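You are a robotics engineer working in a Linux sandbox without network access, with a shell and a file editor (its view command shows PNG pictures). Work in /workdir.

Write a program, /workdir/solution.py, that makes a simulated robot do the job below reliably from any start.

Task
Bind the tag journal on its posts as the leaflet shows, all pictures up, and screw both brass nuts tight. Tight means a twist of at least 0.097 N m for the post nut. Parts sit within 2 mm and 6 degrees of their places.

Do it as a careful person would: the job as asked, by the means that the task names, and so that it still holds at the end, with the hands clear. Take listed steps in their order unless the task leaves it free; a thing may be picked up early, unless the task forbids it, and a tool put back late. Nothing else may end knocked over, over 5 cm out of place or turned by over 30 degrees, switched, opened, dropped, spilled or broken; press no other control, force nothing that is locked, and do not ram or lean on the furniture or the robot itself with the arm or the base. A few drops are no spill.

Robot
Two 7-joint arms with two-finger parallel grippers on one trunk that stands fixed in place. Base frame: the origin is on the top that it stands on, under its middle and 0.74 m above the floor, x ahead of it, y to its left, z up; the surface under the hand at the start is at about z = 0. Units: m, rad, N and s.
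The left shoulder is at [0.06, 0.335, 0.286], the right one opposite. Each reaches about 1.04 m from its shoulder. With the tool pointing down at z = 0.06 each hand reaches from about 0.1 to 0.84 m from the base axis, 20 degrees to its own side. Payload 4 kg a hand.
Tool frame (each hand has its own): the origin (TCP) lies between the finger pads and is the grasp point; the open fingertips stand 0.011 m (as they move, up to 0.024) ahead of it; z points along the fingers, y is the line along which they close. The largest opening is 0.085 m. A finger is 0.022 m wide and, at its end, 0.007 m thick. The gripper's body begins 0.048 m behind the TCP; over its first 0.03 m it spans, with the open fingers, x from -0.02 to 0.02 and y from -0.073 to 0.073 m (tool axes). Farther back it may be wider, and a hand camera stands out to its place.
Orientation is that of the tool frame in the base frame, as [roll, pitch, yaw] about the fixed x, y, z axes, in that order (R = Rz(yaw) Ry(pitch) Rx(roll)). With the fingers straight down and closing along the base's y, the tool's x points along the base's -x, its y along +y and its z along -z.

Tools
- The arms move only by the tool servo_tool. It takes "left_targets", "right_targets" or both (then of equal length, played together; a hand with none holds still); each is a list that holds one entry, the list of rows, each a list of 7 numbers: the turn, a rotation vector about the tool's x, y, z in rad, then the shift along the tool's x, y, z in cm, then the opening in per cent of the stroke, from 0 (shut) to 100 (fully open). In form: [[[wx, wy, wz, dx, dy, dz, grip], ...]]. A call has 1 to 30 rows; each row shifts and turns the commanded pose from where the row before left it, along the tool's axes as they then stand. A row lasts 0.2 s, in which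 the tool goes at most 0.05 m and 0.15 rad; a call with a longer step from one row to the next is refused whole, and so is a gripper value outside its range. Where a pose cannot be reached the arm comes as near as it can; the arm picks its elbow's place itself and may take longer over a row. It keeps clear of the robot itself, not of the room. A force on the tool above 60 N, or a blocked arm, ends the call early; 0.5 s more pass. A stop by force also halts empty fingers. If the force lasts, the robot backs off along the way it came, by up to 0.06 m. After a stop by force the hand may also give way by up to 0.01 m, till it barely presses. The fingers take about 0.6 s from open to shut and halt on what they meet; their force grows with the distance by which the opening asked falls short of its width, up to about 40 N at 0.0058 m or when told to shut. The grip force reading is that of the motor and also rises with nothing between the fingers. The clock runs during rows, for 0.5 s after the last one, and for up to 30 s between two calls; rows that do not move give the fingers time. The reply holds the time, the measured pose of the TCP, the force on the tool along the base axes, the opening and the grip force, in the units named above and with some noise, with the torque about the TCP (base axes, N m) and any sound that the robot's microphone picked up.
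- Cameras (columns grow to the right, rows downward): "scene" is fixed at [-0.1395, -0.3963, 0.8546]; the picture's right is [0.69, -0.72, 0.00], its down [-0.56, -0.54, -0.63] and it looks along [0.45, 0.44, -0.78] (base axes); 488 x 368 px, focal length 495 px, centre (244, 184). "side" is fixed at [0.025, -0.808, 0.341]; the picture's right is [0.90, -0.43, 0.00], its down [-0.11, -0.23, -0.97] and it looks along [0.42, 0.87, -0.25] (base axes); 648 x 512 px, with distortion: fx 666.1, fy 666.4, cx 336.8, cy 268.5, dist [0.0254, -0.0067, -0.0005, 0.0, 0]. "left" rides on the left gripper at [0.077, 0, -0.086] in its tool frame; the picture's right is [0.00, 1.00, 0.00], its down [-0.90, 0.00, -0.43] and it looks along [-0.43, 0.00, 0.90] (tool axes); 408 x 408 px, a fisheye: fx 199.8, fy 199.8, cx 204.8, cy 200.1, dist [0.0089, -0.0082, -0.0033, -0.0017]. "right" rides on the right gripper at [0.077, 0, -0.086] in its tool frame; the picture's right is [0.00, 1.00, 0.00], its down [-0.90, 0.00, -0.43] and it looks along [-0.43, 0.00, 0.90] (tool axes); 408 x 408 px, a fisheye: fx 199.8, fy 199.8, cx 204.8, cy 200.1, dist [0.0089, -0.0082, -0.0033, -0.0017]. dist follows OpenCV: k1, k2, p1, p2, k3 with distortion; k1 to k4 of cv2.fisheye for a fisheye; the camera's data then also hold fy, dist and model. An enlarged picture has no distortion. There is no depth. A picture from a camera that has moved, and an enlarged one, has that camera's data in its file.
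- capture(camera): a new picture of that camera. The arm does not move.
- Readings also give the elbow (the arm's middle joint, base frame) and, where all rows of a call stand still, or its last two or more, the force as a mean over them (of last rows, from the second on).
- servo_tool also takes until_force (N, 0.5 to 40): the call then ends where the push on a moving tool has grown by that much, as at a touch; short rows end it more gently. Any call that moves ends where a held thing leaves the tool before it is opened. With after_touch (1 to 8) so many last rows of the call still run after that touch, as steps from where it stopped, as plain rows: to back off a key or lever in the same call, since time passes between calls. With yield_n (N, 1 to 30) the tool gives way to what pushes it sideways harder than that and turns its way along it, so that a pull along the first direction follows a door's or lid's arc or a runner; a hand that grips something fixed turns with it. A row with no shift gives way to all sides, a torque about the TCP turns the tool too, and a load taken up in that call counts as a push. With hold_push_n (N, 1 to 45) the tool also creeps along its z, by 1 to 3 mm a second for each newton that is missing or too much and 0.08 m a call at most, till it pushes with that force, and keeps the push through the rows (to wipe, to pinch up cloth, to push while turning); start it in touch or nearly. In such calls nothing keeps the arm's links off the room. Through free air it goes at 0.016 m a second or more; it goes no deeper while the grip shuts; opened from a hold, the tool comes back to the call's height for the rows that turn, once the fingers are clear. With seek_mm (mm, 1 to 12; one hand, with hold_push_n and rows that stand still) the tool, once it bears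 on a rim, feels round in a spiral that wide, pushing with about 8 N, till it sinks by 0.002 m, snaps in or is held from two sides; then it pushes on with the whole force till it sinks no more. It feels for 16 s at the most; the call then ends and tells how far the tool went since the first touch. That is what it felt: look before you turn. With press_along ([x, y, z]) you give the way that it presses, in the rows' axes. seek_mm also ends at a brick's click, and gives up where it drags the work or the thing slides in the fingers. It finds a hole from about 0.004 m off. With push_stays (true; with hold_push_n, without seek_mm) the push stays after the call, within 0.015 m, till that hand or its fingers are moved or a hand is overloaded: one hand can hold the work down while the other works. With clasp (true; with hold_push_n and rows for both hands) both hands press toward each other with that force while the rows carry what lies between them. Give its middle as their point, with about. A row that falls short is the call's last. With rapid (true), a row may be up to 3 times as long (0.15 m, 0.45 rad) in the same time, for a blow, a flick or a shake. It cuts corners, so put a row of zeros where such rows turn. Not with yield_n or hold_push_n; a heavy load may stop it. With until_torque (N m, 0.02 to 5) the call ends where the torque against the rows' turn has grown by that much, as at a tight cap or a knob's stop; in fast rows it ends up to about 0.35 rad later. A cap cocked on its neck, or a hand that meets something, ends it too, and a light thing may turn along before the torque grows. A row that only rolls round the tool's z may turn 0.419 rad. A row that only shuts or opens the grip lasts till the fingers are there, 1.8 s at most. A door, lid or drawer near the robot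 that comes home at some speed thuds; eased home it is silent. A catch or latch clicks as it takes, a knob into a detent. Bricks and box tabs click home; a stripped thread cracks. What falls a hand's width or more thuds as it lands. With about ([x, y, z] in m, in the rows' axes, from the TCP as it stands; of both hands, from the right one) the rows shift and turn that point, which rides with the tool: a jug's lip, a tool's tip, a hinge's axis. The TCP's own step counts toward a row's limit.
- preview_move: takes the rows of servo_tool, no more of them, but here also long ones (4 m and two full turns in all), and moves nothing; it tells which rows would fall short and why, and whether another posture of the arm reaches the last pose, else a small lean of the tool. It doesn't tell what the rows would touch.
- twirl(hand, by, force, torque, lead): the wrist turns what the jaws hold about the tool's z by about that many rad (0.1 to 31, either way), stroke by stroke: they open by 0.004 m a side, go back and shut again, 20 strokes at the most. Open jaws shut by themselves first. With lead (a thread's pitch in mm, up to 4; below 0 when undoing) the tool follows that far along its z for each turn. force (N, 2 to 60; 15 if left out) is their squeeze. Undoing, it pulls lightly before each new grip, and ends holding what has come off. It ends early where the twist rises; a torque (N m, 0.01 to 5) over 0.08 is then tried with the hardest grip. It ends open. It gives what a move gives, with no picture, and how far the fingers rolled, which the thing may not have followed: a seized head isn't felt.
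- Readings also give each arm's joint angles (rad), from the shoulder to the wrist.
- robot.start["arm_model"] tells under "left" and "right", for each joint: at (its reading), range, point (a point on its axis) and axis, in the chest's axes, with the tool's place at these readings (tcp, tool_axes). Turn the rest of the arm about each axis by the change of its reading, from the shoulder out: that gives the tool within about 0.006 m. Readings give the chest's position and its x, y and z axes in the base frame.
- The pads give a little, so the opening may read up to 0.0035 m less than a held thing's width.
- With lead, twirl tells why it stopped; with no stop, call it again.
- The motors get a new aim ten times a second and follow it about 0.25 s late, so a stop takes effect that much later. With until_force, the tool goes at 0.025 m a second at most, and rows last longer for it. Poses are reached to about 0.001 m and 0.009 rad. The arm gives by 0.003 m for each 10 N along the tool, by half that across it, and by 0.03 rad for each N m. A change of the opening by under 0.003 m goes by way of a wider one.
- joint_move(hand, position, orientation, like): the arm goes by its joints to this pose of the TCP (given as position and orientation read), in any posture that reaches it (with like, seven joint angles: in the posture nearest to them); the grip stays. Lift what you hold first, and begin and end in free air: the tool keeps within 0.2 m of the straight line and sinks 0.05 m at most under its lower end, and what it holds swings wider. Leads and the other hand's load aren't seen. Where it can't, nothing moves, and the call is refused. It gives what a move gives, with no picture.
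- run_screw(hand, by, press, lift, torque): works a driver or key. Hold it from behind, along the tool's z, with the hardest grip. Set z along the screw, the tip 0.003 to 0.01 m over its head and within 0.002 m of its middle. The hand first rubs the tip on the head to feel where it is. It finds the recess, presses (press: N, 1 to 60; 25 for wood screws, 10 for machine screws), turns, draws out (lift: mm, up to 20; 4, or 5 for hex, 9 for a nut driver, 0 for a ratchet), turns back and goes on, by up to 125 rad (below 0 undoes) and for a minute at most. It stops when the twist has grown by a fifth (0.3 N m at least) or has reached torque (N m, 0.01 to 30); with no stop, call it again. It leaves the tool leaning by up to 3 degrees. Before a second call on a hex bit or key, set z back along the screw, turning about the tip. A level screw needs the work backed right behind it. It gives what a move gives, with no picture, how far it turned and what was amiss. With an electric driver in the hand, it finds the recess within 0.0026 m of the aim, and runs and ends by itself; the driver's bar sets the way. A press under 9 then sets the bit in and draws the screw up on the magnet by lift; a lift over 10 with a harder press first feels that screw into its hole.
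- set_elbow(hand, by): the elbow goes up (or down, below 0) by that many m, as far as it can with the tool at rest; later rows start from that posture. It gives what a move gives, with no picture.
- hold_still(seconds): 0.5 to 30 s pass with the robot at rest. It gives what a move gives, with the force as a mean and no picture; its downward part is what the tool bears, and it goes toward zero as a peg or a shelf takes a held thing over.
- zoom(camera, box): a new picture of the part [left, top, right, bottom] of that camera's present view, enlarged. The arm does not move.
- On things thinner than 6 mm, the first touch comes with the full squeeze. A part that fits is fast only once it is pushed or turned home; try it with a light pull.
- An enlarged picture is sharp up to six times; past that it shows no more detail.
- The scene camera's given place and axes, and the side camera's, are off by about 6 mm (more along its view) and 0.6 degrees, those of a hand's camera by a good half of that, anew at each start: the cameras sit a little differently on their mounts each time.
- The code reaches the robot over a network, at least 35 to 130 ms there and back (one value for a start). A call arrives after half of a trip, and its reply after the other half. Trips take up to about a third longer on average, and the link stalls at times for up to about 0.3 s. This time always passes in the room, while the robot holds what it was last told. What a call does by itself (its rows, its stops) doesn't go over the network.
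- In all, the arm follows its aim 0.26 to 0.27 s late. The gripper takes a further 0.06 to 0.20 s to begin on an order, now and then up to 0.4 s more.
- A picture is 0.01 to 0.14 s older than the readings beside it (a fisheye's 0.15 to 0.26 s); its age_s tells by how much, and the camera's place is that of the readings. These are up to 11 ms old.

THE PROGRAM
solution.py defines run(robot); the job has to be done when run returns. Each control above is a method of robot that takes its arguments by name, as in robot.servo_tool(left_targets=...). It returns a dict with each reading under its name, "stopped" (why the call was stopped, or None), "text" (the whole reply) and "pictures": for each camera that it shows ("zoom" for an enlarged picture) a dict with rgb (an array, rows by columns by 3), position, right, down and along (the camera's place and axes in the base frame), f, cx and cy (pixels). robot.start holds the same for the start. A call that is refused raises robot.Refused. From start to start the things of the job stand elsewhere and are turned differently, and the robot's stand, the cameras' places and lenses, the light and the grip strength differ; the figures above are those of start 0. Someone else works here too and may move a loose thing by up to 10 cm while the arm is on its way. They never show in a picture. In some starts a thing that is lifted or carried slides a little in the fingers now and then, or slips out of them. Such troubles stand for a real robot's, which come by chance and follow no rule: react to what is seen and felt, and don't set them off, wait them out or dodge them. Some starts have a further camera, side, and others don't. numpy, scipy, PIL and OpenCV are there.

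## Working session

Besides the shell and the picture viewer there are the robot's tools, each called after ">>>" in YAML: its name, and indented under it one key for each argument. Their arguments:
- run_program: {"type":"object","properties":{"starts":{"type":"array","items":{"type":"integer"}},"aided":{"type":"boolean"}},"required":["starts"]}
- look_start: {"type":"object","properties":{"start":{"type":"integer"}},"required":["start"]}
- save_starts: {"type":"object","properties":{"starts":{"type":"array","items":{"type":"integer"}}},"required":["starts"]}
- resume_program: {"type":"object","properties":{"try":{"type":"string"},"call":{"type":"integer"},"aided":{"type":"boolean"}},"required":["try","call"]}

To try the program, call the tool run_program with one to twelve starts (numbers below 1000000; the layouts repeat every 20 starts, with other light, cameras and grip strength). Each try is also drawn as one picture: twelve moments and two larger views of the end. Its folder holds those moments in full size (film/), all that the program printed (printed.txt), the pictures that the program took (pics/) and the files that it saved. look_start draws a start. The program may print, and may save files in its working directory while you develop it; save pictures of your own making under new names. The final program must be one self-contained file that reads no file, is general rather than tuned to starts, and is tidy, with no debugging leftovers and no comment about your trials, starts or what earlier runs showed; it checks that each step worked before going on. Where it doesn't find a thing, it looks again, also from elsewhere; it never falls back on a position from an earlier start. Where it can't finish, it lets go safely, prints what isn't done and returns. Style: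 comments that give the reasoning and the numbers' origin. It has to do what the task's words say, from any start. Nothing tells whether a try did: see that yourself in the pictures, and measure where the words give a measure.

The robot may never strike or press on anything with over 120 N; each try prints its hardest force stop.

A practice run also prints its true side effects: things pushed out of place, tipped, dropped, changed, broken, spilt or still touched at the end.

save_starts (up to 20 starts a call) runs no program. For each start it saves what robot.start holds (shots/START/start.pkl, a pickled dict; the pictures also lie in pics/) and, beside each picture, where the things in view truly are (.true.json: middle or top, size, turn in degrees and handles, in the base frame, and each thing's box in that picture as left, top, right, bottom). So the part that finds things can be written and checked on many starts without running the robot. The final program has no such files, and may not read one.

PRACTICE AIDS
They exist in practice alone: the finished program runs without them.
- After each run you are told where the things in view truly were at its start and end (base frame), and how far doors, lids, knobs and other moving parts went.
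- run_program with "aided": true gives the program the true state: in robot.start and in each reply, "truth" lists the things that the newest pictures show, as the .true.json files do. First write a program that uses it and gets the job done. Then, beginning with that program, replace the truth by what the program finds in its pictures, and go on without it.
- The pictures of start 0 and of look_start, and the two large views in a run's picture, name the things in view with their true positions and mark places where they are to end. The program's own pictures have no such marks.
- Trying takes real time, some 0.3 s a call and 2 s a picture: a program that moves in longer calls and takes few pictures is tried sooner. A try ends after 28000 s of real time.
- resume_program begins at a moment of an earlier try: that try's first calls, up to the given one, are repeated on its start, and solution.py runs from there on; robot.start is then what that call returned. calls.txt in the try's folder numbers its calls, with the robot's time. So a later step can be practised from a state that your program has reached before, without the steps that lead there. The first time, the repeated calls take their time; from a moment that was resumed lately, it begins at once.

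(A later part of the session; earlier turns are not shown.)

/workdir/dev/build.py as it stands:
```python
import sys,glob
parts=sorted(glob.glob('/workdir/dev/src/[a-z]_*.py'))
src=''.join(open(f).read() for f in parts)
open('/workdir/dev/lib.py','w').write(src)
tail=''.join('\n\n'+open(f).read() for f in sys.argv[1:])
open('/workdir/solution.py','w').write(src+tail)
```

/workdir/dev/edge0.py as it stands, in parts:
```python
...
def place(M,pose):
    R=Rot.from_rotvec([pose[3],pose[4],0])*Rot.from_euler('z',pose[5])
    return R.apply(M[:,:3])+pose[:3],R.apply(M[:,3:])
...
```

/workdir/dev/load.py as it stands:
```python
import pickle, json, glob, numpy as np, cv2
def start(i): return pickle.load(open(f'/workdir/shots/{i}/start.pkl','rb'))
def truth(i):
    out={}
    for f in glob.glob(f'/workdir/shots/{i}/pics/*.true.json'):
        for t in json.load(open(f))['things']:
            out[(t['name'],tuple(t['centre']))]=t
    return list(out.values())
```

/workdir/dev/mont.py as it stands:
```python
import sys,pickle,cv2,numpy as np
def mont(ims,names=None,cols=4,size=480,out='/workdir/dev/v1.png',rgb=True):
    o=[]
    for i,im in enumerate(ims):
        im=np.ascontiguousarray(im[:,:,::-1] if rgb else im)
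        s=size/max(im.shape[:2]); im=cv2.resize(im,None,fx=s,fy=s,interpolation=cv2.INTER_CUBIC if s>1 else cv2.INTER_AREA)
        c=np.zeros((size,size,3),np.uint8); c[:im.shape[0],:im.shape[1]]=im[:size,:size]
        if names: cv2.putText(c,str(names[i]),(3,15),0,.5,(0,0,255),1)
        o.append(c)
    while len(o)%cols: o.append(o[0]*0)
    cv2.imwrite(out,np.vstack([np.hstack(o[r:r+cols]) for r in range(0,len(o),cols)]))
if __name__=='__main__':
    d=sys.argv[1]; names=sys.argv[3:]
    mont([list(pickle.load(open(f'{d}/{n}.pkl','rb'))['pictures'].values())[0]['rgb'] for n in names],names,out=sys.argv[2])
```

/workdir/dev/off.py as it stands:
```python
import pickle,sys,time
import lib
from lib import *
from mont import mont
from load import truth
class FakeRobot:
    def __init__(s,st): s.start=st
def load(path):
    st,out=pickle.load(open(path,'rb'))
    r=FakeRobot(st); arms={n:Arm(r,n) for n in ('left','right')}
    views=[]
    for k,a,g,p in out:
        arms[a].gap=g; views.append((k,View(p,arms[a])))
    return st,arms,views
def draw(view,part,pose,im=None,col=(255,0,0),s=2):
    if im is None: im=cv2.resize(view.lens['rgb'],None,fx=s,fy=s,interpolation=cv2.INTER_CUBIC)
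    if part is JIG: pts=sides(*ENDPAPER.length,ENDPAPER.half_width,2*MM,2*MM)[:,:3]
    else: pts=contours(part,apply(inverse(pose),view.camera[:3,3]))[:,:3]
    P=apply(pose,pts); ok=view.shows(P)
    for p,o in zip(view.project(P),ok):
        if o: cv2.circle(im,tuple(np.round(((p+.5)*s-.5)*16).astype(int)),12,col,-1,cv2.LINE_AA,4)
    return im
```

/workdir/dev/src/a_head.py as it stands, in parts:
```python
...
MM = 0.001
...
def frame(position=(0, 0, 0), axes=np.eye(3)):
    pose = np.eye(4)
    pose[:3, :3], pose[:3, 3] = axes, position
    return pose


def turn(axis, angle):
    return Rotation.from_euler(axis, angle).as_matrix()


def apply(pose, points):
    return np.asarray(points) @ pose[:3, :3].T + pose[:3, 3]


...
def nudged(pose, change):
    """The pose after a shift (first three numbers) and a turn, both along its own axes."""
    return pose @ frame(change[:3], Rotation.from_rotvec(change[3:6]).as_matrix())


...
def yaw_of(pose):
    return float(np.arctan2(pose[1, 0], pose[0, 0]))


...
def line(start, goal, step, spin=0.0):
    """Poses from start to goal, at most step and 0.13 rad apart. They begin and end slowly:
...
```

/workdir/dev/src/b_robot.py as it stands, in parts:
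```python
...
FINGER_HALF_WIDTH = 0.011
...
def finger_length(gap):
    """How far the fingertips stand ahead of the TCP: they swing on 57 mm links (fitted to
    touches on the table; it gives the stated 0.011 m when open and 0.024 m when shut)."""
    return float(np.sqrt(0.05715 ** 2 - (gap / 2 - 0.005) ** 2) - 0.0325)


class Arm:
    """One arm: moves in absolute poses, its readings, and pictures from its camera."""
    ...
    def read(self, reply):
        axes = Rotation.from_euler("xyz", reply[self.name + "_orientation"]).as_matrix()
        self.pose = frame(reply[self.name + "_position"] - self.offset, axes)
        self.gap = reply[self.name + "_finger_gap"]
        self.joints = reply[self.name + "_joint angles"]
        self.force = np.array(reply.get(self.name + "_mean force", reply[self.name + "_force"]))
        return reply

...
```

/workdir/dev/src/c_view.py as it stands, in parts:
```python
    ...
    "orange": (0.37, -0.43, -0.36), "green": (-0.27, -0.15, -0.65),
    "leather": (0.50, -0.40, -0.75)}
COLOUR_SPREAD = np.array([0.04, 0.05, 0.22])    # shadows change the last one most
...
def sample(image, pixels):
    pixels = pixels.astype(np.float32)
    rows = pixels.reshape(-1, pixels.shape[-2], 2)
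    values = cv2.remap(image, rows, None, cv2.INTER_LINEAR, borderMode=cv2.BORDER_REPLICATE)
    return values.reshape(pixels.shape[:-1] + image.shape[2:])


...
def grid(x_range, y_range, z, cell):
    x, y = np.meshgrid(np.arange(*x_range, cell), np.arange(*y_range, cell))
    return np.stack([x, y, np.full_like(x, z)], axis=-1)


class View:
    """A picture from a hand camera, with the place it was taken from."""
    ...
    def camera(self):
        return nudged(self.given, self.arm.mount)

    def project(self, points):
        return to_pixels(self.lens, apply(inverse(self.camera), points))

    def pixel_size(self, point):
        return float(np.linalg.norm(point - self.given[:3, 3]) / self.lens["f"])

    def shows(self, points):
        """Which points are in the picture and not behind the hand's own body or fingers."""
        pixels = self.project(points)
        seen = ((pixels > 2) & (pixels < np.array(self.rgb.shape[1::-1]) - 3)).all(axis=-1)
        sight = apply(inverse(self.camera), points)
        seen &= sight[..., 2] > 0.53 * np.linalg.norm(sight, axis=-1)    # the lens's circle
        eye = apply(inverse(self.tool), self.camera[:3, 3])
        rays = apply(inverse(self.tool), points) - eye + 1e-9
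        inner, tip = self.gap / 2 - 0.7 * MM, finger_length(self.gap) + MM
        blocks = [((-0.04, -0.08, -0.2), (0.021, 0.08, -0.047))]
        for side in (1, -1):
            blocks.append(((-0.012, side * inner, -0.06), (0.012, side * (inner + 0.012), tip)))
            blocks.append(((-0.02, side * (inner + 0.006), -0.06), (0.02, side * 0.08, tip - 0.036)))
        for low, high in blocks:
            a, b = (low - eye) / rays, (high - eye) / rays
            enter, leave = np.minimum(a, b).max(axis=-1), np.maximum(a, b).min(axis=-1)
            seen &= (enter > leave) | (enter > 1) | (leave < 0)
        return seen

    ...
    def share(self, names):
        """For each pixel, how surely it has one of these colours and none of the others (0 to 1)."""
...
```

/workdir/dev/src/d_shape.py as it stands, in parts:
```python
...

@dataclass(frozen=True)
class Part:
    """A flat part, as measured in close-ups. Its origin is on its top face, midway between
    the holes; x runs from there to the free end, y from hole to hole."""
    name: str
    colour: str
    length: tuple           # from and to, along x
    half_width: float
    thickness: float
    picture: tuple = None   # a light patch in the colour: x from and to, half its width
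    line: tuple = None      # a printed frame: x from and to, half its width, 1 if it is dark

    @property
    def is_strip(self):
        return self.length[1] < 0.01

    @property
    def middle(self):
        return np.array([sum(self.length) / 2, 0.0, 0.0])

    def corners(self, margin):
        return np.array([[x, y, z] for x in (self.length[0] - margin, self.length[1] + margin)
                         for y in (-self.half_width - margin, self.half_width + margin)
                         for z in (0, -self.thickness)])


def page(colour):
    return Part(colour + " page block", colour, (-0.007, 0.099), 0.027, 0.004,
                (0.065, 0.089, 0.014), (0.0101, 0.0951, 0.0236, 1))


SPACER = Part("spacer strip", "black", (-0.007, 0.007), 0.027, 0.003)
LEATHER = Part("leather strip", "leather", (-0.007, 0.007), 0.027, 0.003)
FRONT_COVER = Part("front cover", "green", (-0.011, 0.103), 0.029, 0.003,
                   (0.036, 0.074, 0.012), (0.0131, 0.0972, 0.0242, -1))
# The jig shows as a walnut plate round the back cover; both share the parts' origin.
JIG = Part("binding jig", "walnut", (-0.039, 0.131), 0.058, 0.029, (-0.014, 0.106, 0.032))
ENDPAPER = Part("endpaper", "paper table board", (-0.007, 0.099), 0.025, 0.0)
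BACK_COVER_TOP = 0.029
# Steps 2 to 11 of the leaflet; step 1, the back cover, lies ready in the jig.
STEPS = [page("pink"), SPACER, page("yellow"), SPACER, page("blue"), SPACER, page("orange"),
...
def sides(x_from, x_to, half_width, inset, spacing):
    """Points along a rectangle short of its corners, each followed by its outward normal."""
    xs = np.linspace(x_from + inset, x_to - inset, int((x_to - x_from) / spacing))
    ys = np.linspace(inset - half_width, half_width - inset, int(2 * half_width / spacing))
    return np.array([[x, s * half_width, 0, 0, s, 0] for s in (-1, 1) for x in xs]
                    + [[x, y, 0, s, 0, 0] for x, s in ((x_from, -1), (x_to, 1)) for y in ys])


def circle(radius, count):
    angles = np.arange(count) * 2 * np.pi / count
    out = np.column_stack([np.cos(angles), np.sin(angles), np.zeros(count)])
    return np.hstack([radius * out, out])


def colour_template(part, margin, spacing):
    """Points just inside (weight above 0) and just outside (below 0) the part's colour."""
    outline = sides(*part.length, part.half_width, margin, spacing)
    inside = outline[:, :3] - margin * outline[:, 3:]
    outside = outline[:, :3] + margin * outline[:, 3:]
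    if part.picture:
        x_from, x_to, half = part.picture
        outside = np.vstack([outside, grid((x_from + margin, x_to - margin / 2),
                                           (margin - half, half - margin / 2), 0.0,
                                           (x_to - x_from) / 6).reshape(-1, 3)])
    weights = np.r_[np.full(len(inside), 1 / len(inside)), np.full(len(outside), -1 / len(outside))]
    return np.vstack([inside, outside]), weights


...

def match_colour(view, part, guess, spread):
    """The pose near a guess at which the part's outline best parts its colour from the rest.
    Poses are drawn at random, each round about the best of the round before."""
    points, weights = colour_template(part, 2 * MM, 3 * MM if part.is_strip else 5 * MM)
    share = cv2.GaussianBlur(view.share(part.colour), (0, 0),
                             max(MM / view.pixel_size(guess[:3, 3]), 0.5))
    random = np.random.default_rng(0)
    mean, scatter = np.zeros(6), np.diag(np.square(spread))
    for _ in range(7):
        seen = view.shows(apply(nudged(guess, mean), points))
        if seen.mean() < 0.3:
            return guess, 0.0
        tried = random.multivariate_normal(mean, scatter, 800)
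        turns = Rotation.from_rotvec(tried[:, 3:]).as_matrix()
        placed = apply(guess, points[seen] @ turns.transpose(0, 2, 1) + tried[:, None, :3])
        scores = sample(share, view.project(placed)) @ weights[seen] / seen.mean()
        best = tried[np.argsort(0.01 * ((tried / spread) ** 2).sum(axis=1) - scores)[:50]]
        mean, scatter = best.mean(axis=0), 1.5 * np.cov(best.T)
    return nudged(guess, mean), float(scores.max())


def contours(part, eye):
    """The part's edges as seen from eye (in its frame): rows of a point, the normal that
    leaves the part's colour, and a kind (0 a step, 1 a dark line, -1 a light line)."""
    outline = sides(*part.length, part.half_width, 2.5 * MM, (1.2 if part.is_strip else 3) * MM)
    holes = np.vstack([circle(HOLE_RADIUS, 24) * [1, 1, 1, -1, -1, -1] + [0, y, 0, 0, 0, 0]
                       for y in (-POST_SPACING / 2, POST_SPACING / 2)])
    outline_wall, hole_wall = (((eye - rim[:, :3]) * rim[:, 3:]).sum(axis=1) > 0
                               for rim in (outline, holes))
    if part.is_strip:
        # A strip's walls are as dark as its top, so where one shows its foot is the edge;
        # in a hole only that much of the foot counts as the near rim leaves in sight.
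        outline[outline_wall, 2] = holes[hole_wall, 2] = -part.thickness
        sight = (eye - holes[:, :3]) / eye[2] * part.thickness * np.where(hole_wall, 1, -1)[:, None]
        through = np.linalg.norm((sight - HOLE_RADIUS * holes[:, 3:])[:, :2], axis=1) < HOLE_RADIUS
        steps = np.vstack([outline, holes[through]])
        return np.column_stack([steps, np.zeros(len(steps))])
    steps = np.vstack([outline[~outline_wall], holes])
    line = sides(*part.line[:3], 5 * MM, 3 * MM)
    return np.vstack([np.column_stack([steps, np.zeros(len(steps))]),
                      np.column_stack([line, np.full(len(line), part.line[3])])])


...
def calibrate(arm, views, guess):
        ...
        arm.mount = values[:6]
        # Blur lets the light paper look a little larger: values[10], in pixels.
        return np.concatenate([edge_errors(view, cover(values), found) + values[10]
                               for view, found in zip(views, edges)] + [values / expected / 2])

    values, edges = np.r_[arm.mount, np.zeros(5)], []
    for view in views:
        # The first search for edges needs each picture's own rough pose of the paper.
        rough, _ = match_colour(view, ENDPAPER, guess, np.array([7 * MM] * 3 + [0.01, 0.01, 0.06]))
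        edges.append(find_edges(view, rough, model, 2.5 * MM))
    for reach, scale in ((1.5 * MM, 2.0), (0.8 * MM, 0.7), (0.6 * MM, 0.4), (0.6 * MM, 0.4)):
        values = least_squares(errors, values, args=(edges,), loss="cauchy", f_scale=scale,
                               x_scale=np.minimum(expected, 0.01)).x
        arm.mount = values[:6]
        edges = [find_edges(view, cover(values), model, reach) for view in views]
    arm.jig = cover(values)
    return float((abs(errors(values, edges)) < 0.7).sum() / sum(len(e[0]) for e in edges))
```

View /workdir/dev/v1.png

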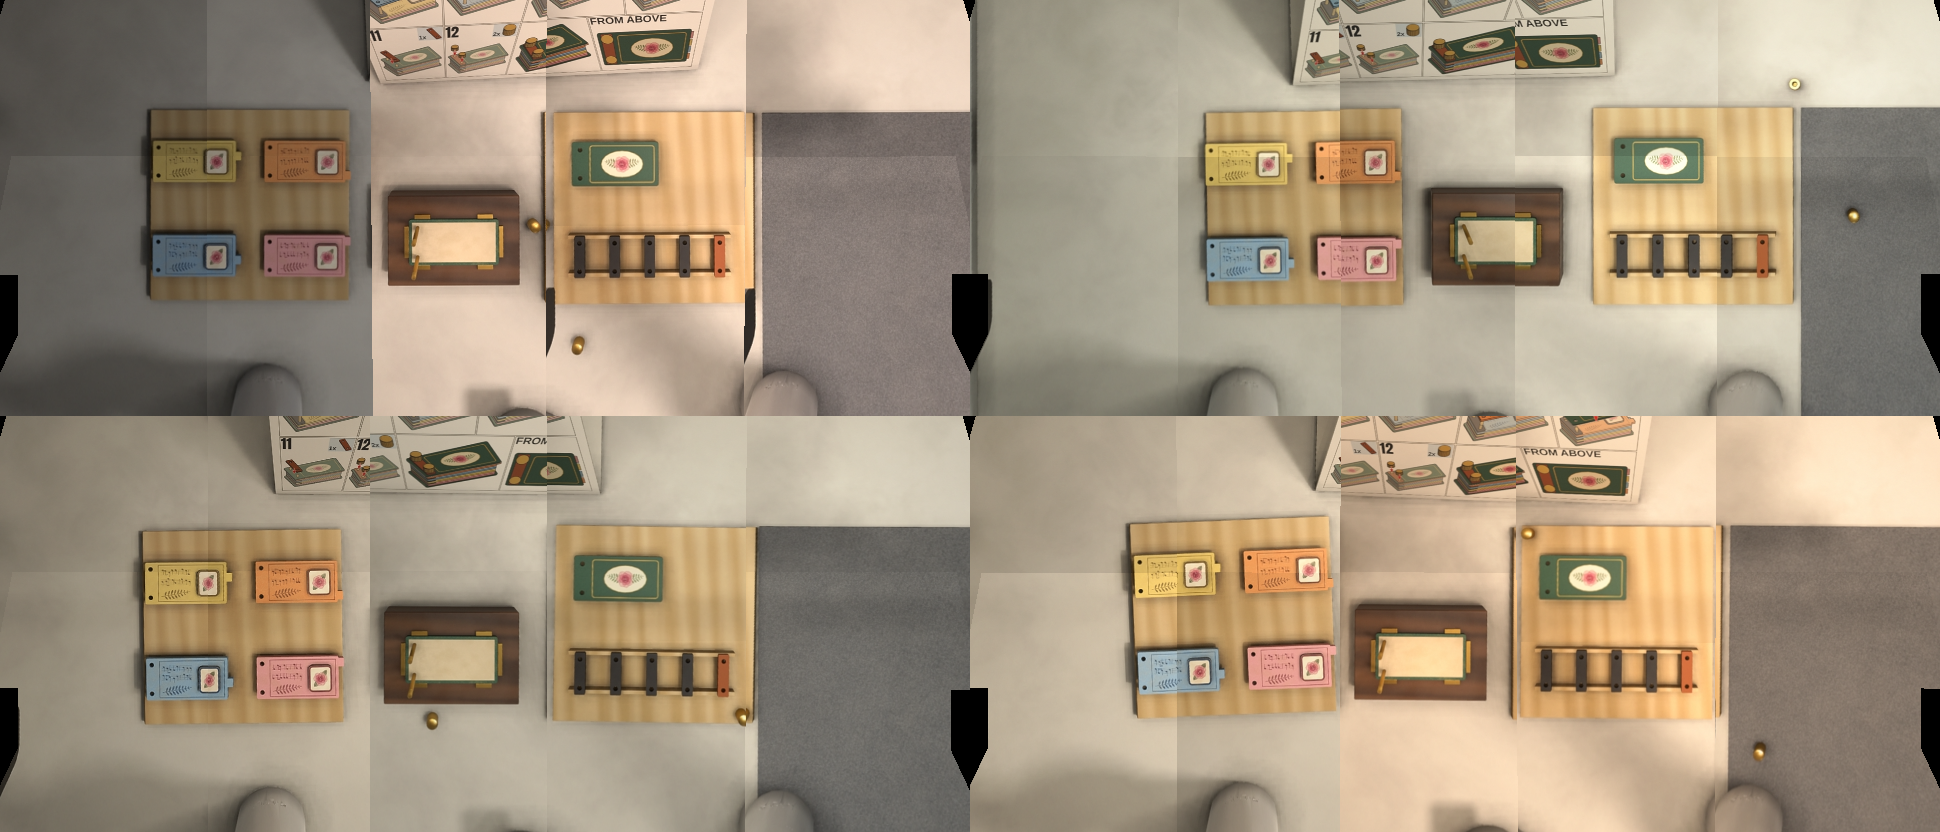

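```bash
cd /workdir/dev; cat > o9.py <<'EOF'
from off import *
from load import start
ims=[]
for n,an in ((28,'left'),(24,'left'),(31,'right'),(20,'left')):
    st=start(n); a=Arm(FakeRobot(st),an); v=View(st['pictures'][an],a)
    L=[t for t in truth(n) if t['name']=='leaflet'][0]
    pose=frame([L['centre'][0],L['centre'][1],0],turn('z',np.radians(L['yaw']+90)))@frame([-.0965,0,0])
    g=grid((-.02,.12),(-.23,.23),.04,.0005); im=sample(v.rgb,v.project(apply(pose,g))).transpose(1,0,2)[::-1,::-1].astype(np.uint8).copy()
    gr=(sample(v.share('green'),v.project(apply(pose,g))).T[::-1,::-1]*255).astype(np.uint8)
    for y in np.arange(-.2,.21,.05): cv2.line(im,(int((.23-y)/.0005),0),(int((.23-y)/.0005),280),(255,0,0),1)
    for x in np.arange(0,.11,.02): cv2.line(im,(0,int((.12-x)/.0005)),(920,int((.12-x)/.0005)),(255,0,0),1)
    ims.append(np.hstack([im,np.dstack([gr]*3)]))
cv2.imwrite('v1.png',np.vstack(ims)[:,:,::-1])
EOF
python3 o9.py
```

```text
(no output)
```

View /workdir/dev/v1.png

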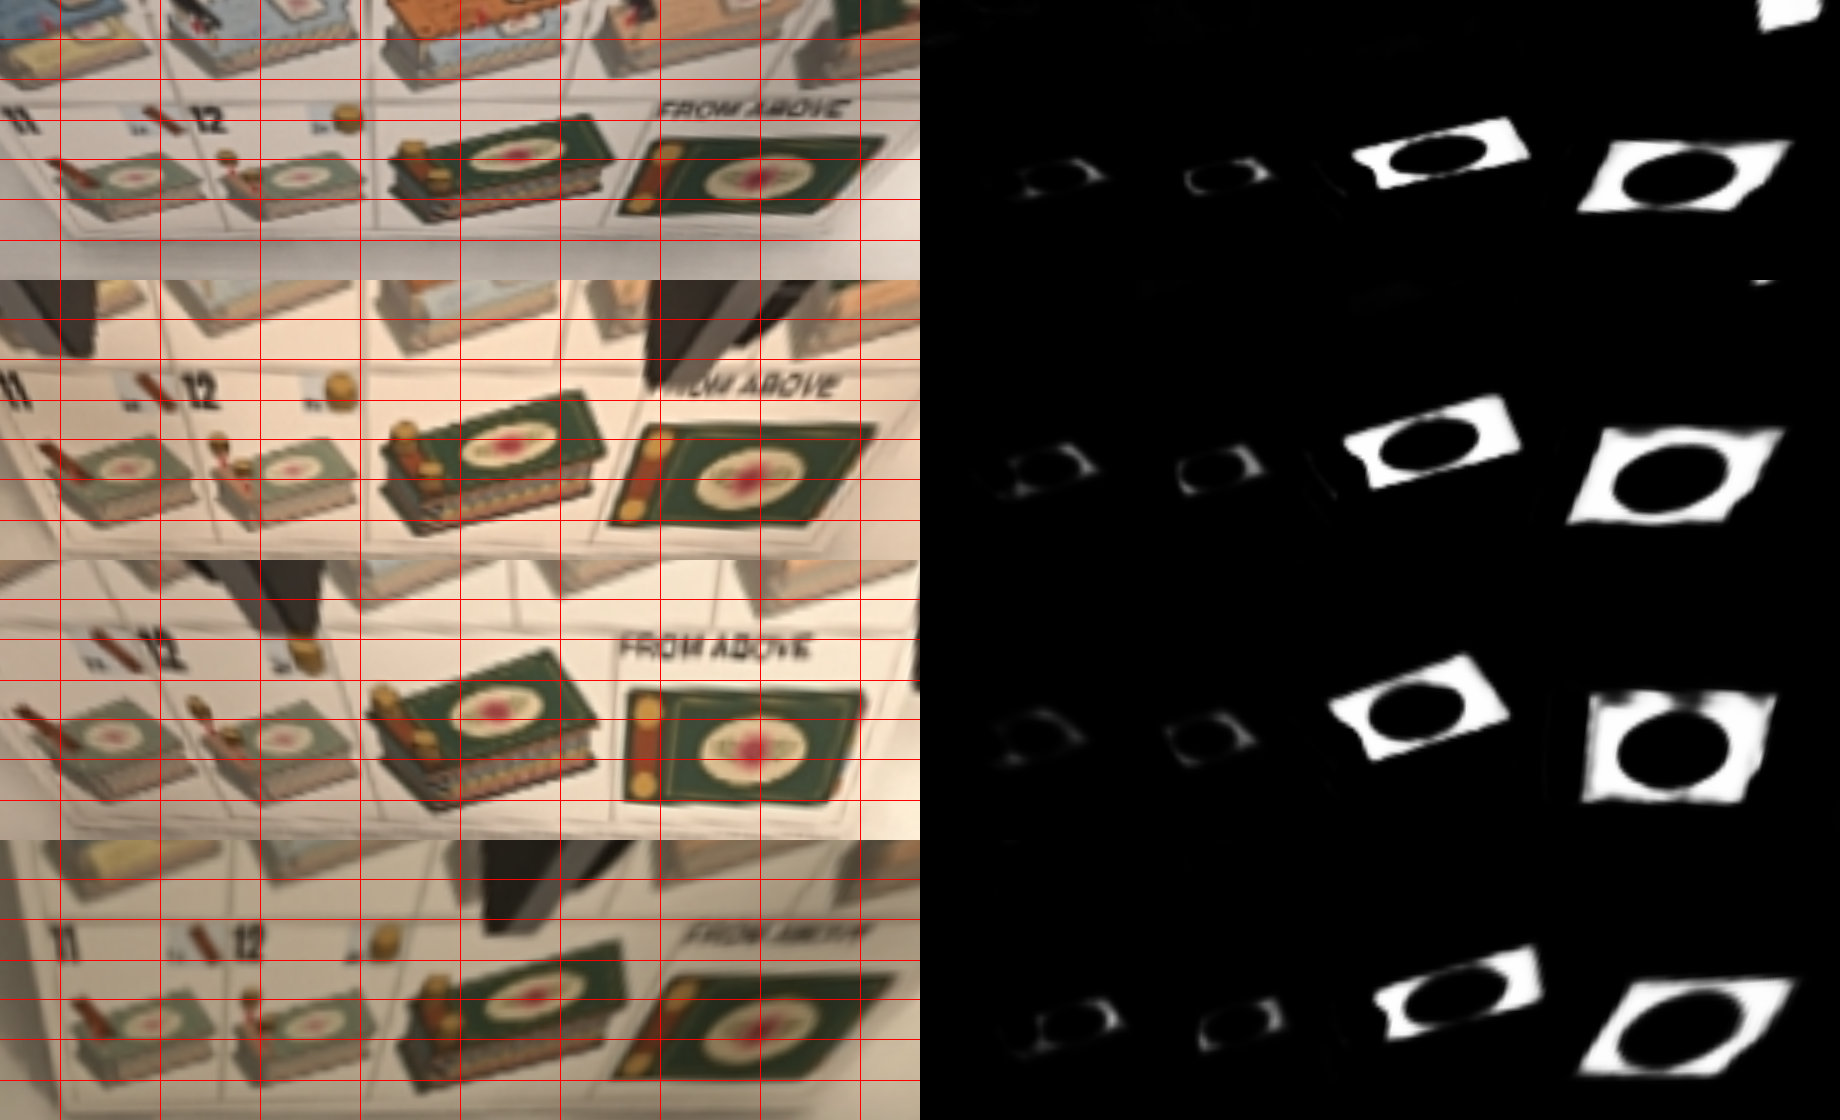

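```bash
cd /workdir/dev; python3 - <<'EOF'
s=open('src/c_view.py').read()
s=s.replace('''    "leather": (0.50, -0.40, -0.75)}''','''    "leather": (0.50, -0.40, -0.75), "sage": (-0.12, -0.07, -0.35)}''')
s=s.replace('''    def shows(self, points):
        """Which points are in the picture and not behind the hand's own body or fingers."""''','''    def shows(self, points, margin=0.7 * MM):
        """Which points are in the picture and not behind the hand's own body or fingers."""''')
s=s.replace('''        inner, tip = self.gap / 2 - 0.7 * MM, finger_length(self.gap) + MM
        blocks = [((-0.04, -0.08, -0.2), (0.021, 0.08, -0.047))]
        for side in (1, -1):
            blocks.append(((-0.012, side * inner, -0.06), (0.012, side * (inner + 0.012), tip)))
''','''        inner, tip = self.gap / 2 - margin, finger_length(self.gap) + margin
        wide = FINGER_HALF_WIDTH + margin
        blocks = [((-0.04, -0.08, -0.2), (0.021, 0.08, -0.047))]
        for side in (1, -1):
            blocks.append(((-wide, side * inner, -0.06), (wide, side * (self.gap / 2 + 0.011), tip)))
''')
open('src/c_view.py','w').write(s)

s=open('src/d_shape.py').read()
a=s.index('def colour_template'); b=s.index('def contours')
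s=s[:a]+'''@dataclass
class Pattern:
    """Points of a thing that have a colour, and points close by that do not."""
    colour: str
    inside: np.ndarray
    outside: np.ndarray

    def __post_init__(self):
        self.points = np.vstack([self.inside, self.outside])
        self.weights = np.r_[np.full(len(self.inside), 1 / len(self.inside)),
                             np.full(len(self.outside), -1 / len(self.outside))]


def pattern_of(part, margin):
    """Points this far to either side of the part's outline, and in its picture."""
    outline = sides(*part.length, part.half_width, margin, (2.5 if part.is_strip else 4) * MM)
    outside = outline[:, :3] + margin * outline[:, 3:]
    if part.picture:
        x_from, x_to, half = part.picture
        patch = grid((x_from + margin, x_to - margin / 2), (margin - half, half - margin / 2),
                     0.0, (x_to - x_from) / 6)
        outside = np.vstack([outside, patch.reshape(-1, 3)])
    return Pattern(part.colour, outline[:, :3] - margin * outline[:, 3:], outside)


def on_leaflet(places):
    """Places (y from its middle and height, in mm) on the leaflet's sloping face."""
    return np.array([[z / np.tan(LEAFLET_SLOPE), y, z] for y, z in places]) * MM


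# The leaflet is known by the four green books in its bottom row, each with a light oval.
LEAFLET_SLOPE, LEAFLET_SIZE = np.radians(55), np.array([0.193, 0.42, 0.265])
LEAFLET = Pattern(
    "green sage",
    on_leaflet([(y, z) for y in (-181, -111) for z in (24, 39, 54)]
               + [(-57, 62), (6, 47), (62, 42), (102, 38), (143, 42), (182, 38)]),
    on_leaflet([(-146, 39), (-26, 54), (83, 41), (163, 41), (-87, 40)]
               + [(y, z) for y in (-150, 62, 102, 150) for z in (12, 68)]))


def spot(view, pattern, yaws):
    """Where in a picture from above a thing may lie flat: (score, pose) for each place."""
    cell = 0.002
    middle = pattern.points.mean(axis=0)
    places = view.camera[:3, 3] * [1, 1, 0] + grid((-0.42, 0.3), (-0.36, 0.36),
                                                   middle[2] or PART_TOP, cell)
    share = sample(view.share(pattern.colour), view.project(places)) * view.shows(places, 4 * MM)
    size = int(np.linalg.norm(pattern.points - middle, axis=1).max() / cell) + 1
    best, best_yaw = np.zeros_like(share), np.zeros_like(share)
    for yaw in yaws if share.max() > 0.5 else []:
        kernel = np.zeros((2 * size + 1, 2 * size + 1), np.float32)
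        cells = np.round((pattern.points - middle) @ turn("z", yaw).T / cell).astype(int) + size
        np.add.at(kernel, (cells[:, 1], cells[:, 0]), pattern.weights)
        score = cv2.filter2D(share, -1, kernel, borderType=cv2.BORDER_CONSTANT)
        best_yaw[score > best] = yaw
        best = np.maximum(best, score)
    found = []
    while best.max() > 0.25 and len(found) < 12:
        row, column = np.unravel_index(best.argmax(), best.shape)
        pose = frame(places[row, column], turn("z", best_yaw[row, column])) @ frame(-middle)
        found.append((float(best.max()), pose))
        cv2.circle(best, (int(column), int(row)), size, 0, -1)
    return found


def match_colour(view, pattern, guess, spread, blur=MM):
    """The pose near a guess at which a pattern best parts its colour from the rest, and its
    score. Poses are drawn at random, each round about the best of the round before."""
    share = cv2.GaussianBlur(view.share(pattern.colour), (0, 0),
                             max(blur / view.pixel_size(guess[:3, 3]), 0.5))
    random = np.random.default_rng(0)
    mean, scatter = np.zeros(6), np.diag(np.square(spread))
    for _ in range(8):
        seen = view.shows(apply(nudged(guess, mean), pattern.points))
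        if seen.mean() < 0.3:
            return guess, 0.0
        tried = random.multivariate_normal(mean, scatter, 1200)
        turns = Rotation.from_rotvec(tried[:, 3:]).as_matrix()
        placed = apply(guess, pattern.points[seen] @ turns.transpose(0, 2, 1) + tried[:, None, :3])
        scores = sample(share, view.project(placed)) @ pattern.weights[seen] / seen.mean()
        best = tried[np.argsort(0.01 * ((tried / spread) ** 2).sum(axis=1) - scores)[:50]]
        mean, scatter = best.mean(axis=0), 1.5 * np.cov(best.T)
    return nudged(guess, mean), float(scores.max())


'''+s[b:]
s=s.replace('match_colour(view, part, guess, spread)\n    if','match_colour(view, pattern_of(part, 2 * MM), guess, spread)\n    if')
s=s.replace('''match_colour(view, ENDPAPER, guess, np.array([7 * MM] * 3 + [0.01, 0.01, 0.06]))''','''match_colour(view, pattern_of(ENDPAPER, 2 * MM), guess,
                                np.array([8 * MM] * 3 + [0.01, 0.01, 0.07]))''')
s=s.replace('BACK_COVER_TOP = 0.029','BACK_COVER_TOP, PART_TOP = 0.029, 0.019    # heights in the jig and on the boards')
open('src/d_shape.py','w').write(s)
EOF
python3 build.py; cat > o10.py <<'EOF'
from off import *
from load import start
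for n in range(0,60):
    st=start(n); r=FakeRobot(st); T=truth(n)
    vs=[View(st['pictures'][an],Arm(r,an)) for an in ('left','right')]
    L=[t for t in T if t['name']=='leaflet']; J=[t for t in T if t['name']=='back cover'][0]['centre']
    f=sorted([(s,p,v) for v in vs for s,p in spot(v,LEAFLET,np.arange(-.16,.17,.04))],key=lambda x:-x[0])
    out=f'{n} '
    if f and L:
        L=L[0]; pose=frame([L['centre'][0],L['centre'][1],0],turn('z',np.radians(L['yaw']+90)))@frame([-.0965,0,0])
        s,p,v=f[0]; p2,s2=match_colour(v,LEAFLET,p,np.array([6*MM,6*MM,1e-4,1e-4,1e-4,.04]),3*MM)
        out+=f'leaflet {s:.2f} {s2:.2f} {((p-pose)[:2,3]*1e3).round()} {np.degrees(yaw_of(p)-yaw_of(pose)):.1f} | {((p2-pose)[:2,3]*1e3).round()} {np.degrees(yaw_of(p2)-yaw_of(pose)):.1f} next {[round(x[0],2) for x in f[1:4]]}'
    f=sorted([(s,p,v) for v in vs for s,p in spot(v,pattern_of(JIG,4*MM),np.arange(0,np.pi,np.pi/36))],key=lambda x:-x[0])
    if f: out+=f'   jig {f[0][0]:.2f} {((apply(f[0][1],JIG.middle)-J)[:2]*1e3).round()} {np.degrees(yaw_of(f[0][1])):.0f}'
    print(out)
EOF
time python3 o10.py
```

```text
0 leaflet 0.75 0.74 [  7. -10.] 1.0 | [ 2. -9.] 0.5 next [0.52, 0.5, 0.41]   jig 0.79 [ 1. -3.] 90
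1 leaflet 0.71 0.65 [8. 2.] 1.3 | [3. 0.] 0.4 next [0.34, 0.33, 0.26]   jig 0.77 [-2.  9.] 90
2 leaflet 0.69 0.62 [-2. -9.] 2.3 | [-5. -7.] 0.6 next [0.51, 0.26, 0.25]   jig 0.90 [-1. -1.] 90
3 leaflet 0.57 0.65 [-5. -9.] -1.3 | [-2. -9.] -0.0 next [0.5, 0.5]   jig 0.91 [-3.  1.] 90
4 leaflet 0.78 0.65 [  3. -10.] 1.6 | [-1. -6.] -0.5 next [0.49, 0.49]   jig 0.94 [-0. -1.] 90
5 leaflet 0.82 0.68 [ 2. -6.] 0.0 | [-2. -4.] -0.5 next [0.59, 0.5, 0.43]   jig 0.84 [-1.  1.] 90
6 leaflet 0.78 0.75 [  9. -12.] 3.3 | [  5. -10.] 1.0 next [0.61, 0.5, 0.28]   jig 0.94 [8. 1.] 90
7 leaflet 0.63 0.57 [-5. -2.] 1.0 | [-6. -2.] 0.2 next [0.53, 0.38]   jig 0.72 [-6. -0.] 90
8 leaflet 0.81 0.77 [ 1. -8.] 1.3 | [ 0. -5.] -0.1 next [0.51, 0.5, 0.49]   jig 0.93 [-2.  1.] 90
9 leaflet 0.68 0.60 [-3.  3.] 0.0 | [-3.  3.] -0.2 next [0.59, 0.25]   jig 0.89 [-2. -3.] 90
10 leaflet 0.64 0.61 [ 0. -3.] -0.3 | [-0. -4.] -0.0 next [0.41, 0.36, 0.3]   jig 0.71 [ -1. -10.] 90
11 leaflet 0.78 0.70 [ 4. -8.] 1.9 | [ 1. -6.] -0.7 next [0.32]   jig 0.91 [ 3. -4.] 90
12 leaflet 0.72 0.63 [-1. -6.] 2.0 | [-3. -6.] 0.3 next [0.54, 0.25, 0.25]   jig 0.87 [ 0. -2.] 90
13 leaflet 0.69 0.61 [ 5. -4.] -0.4 | [ 1. -3.] -1.5 next [0.64, 0.31, 0.27]   jig 0.94 [ 2. -0.] 90
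14 leaflet 0.61 0.61 [ 7. -4.] 3.0 | [ 3. -4.] 0.1 next [0.34, 0.33]   jig 0.79 [ 4. -5.] 90
15 leaflet 0.72 0.65 [ 8. -3.] 2.0 | [ 4. -3.] -0.2 next [0.38, 0.25]   jig 0.94 [6. 1.] 90
16    jig 0.94 [ 4. -3.] 90
17 leaflet 0.77 0.69 [ 2. -5.] 2.3 | [-1. -4.] 0.3 next [0.5, 0.49, 0.48]   jig 0.88 [-2.  1.] 90
18 leaflet 0.81 0.74 [ 1. -9.] 1.6 | [-3. -6.] -0.7 next [0.41, 0.4, 0.27]   jig 0.87 [ 2. -2.] 90
19 leaflet 0.58 0.59 [3. 4.] 0.3 | [-2.  3.] -0.5 next [0.5, 0.34]   jig 0.83 [-3.  2.] 90
20 leaflet 0.73 0.64 [  3. -12.] 1.0 | [ -1. -10.] 0.6 next [0.5, 0.47, 0.26]   jig 0.74 [ 1. -2.] 90
21 leaflet 0.67 0.63 [-9. -1.] -1.0 | [-6. -1.] 0.5 next [0.58, 0.28, 0.26]   jig 0.82 [2. 4.] 90
22 leaflet 0.73 0.67 [ 2. -9.] 2.3 | [-0. -5.] -0.4 next [0.69, 0.31, 0.28]   jig 0.89 [5. 3.] 90
23 leaflet 0.58 0.66 [ -5. -10.] -1.3 | [ -3. -10.] 0.3 next [0.55, 0.5]   jig 0.91 [-3. -1.] 90
24 leaflet 0.88 0.75 [-3. -3.] 1.6 | [-6. -0.] 0.0 next [0.5, 0.48, 0.29]   jig 0.87 [-7.  2.] 90
25 leaflet 0.60 0.62 [-4.  6.] 2.3 | [-8.  6.] 0.3 next [0.53, 0.5]   jig 0.75 [-9.  0.] 90
26 leaflet 0.68 0.70 [10.  0.] 3.3 | [ 2. -0.] 0.7 next [0.53, 0.5]   jig 0.85 [1. 4.] 90
27 leaflet 0.66 0.58 [0. 2.] 1.0 | [-1.  1.] -0.0 next [0.53, 0.45]   jig 0.73 [-2.  0.] 90
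28 leaflet 0.80 0.74 [ 5. -6.] 1.3 | [ 3. -4.] 0.4 next [0.5, 0.49, 0.4]   jig 0.87 [  6. -11.] 90
29 leaflet 0.59 0.59 [-1.  1.] 0.0 | [-1.  1.] 0.4 next [0.54, 0.25]   jig 0.81 [ 1. -2.] 90
30 leaflet 0.68 0.62 [  3. -13.] 2.0 | [  0. -10.] -0.3 next [0.66, 0.26, 0.26]   jig 0.90 [-0. -4.] 90
31 leaflet 0.76 0.73 [3. 1.] 1.9 | [-3.  1.] -0.3 next [0.33, 0.31, 0.26]   jig 0.78 [-6. 13.] 90
32 leaflet 0.75 0.74 [  4. -10.] 2.0 | [ 1. -9.] 0.8 next [0.72, 0.33, 0.32]   jig 0.87 [-0. -2.] 90
33 leaflet 0.68 0.63 [ 2. -1.] 1.9 | [-2. -1.] -0.3 next [0.31, 0.31]   jig 0.76 [-1. -5.] 90
34 leaflet 0.66 0.70 [ 0. -7.] 3.0 | [-4. -6.] -0.1 next [0.36, 0.3]   jig 0.92 [-2. -4.] 90
35 leaflet 0.74 0.66 [ 1. -4.] 2.0 | [-0. -3.] -0.0 next [0.45, 0.25]   jig 0.90 [-1.  1.] 90
36    jig 0.93 [-4. -3.] 90
37 leaflet 0.57 0.59 [-12.   1.] 0.0 | [-11.   1.] 0.1 next [0.56, 0.5, 0.49]   jig 0.76 [-10.  -4.] 90
38 leaflet 0.77 0.66 [4. 0.] 1.6 | [1. 2.] -0.4 next [0.34, 0.32, 0.25]   jig 0.86 [3. 1.] 90
39 leaflet 0.63 0.59 [-2. -8.] 2.6 | [-6. -6.] -0.1 next [0.5, 0.25]   jig 0.85 [-4. -5.] 90
40 leaflet 0.83 0.69 [-1. -8.] 1.0 | [-5. -5.] 0.2 next [0.52, 0.5, 0.35]   jig 0.87 [-3. -1.] 90
41 leaflet 0.65 0.60 [-3. -2.] 1.3 | [-4. -2.] -0.3 next [0.31, 0.29]   jig 0.89 [-1. -0.] 90
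42 leaflet 0.72 0.68 [ 3. -6.] 0.0 | [ 1. -5.] -0.7 next [0.7, 0.39, 0.34]   jig 0.92 [-1.  0.] 90
43 leaflet 0.50 0.45 [-141. -168.] 1.0 | [-142. -168.] 0.5 next [0.49, 0.39]   jig 0.82 [-5.  3.] 90
44 leaflet 0.87 0.71 [ 4. -7.] 1.6 | [ 0. -4.] 0.1 next [0.5, 0.49, 0.38]   jig 0.86 [ 2. -1.] 90
45 leaflet 0.72 0.68 [ -1. -13.] 2.3 | [ -3. -10.] 0.3 next [0.58, 0.49]   jig 0.93 [-2. -2.] 90
46 leaflet 0.69 0.58 [ 5. -9.] 1.0 | [  3. -10.] -0.1 next [0.67, 0.46]   jig 0.94 [  7. -10.] 90
47 leaflet 0.75 0.66 [ 8. -3.] 1.0 | [ 4. -4.] -0.3 next [0.49, 0.27]   jig 0.93 [ 4. -3.] 90
48 leaflet 0.76 0.73 [ 4. -6.] 1.3 | [ 1. -4.] 0.3 next [0.52, 0.49, 0.48]   jig 0.82 [1. 2.] 90
49 leaflet 0.63 0.56 [ -1. -11.] 0.0 | [  1. -11.] -0.3 next [0.46, 0.25]   jig 0.86 [-3. -1.] 90
50 leaflet 0.50 0.49 [-10.  -1.] -0.3 | [-10.   1.] -0.2 next [0.46, 0.25]   jig 0.83 [4. 6.] 90
51 leaflet 0.78 0.71 [ 3. -3.] 1.9 | [-3. -3.] -0.2 next [0.33]   jig 0.96 [-2. -2.] 90
52 leaflet 0.85 0.75 [ -4. -12.] 2.0 | [ -7. -10.] 0.7 next [0.78, 0.32, 0.29]   jig 0.96 [ 3. -2.] 90
53 leaflet 0.72 0.62 [ 8. -1.] -0.4 | [ 4. -1.] -1.5 next [0.68, 0.31, 0.29]   jig 0.89 [ 9. -3.] 90
54 leaflet 0.59 0.57 [3. 1.] 0.7 | [1. 1.] 0.6 next [0.36, 0.32]   jig 0.75 [ 2. -0.] 90
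55 leaflet 0.69 0.65 [ 9. -5.] 2.0 | [ 6. -3.] 0.3 next [0.39, 0.28]   jig 0.90 [ 6. -3.] 90
56 leaflet 0.75 0.68 [ 3. -4.] 2.3 | [-2. -3.] -0.3 next [0.51, 0.48, 0.25]   jig 0.95 [-1. -1.] 90
57 leaflet 0.82 0.70 [  3. -11.] 2.3 | [-1. -7.] 0.2 next [0.49, 0.49, 0.32]   jig 0.91 [ 2. -3.] 90
58 leaflet 0.54 0.46 [ 7. 56.] 6.2 | [ 2. 58.] 4.6 next [0.46, 0.29, 0.26]   jig 0.94 [-3.  2.] 90
59 leaflet 0.54 0.53 [4. 1.] 0.3 | [-0. -0.] -0.4 next [0.5, 0.5]   jig 0.86 [ 1. -1.] 90
real	0m48.377s
user	0m48.279s
sys	0m0.308s
```

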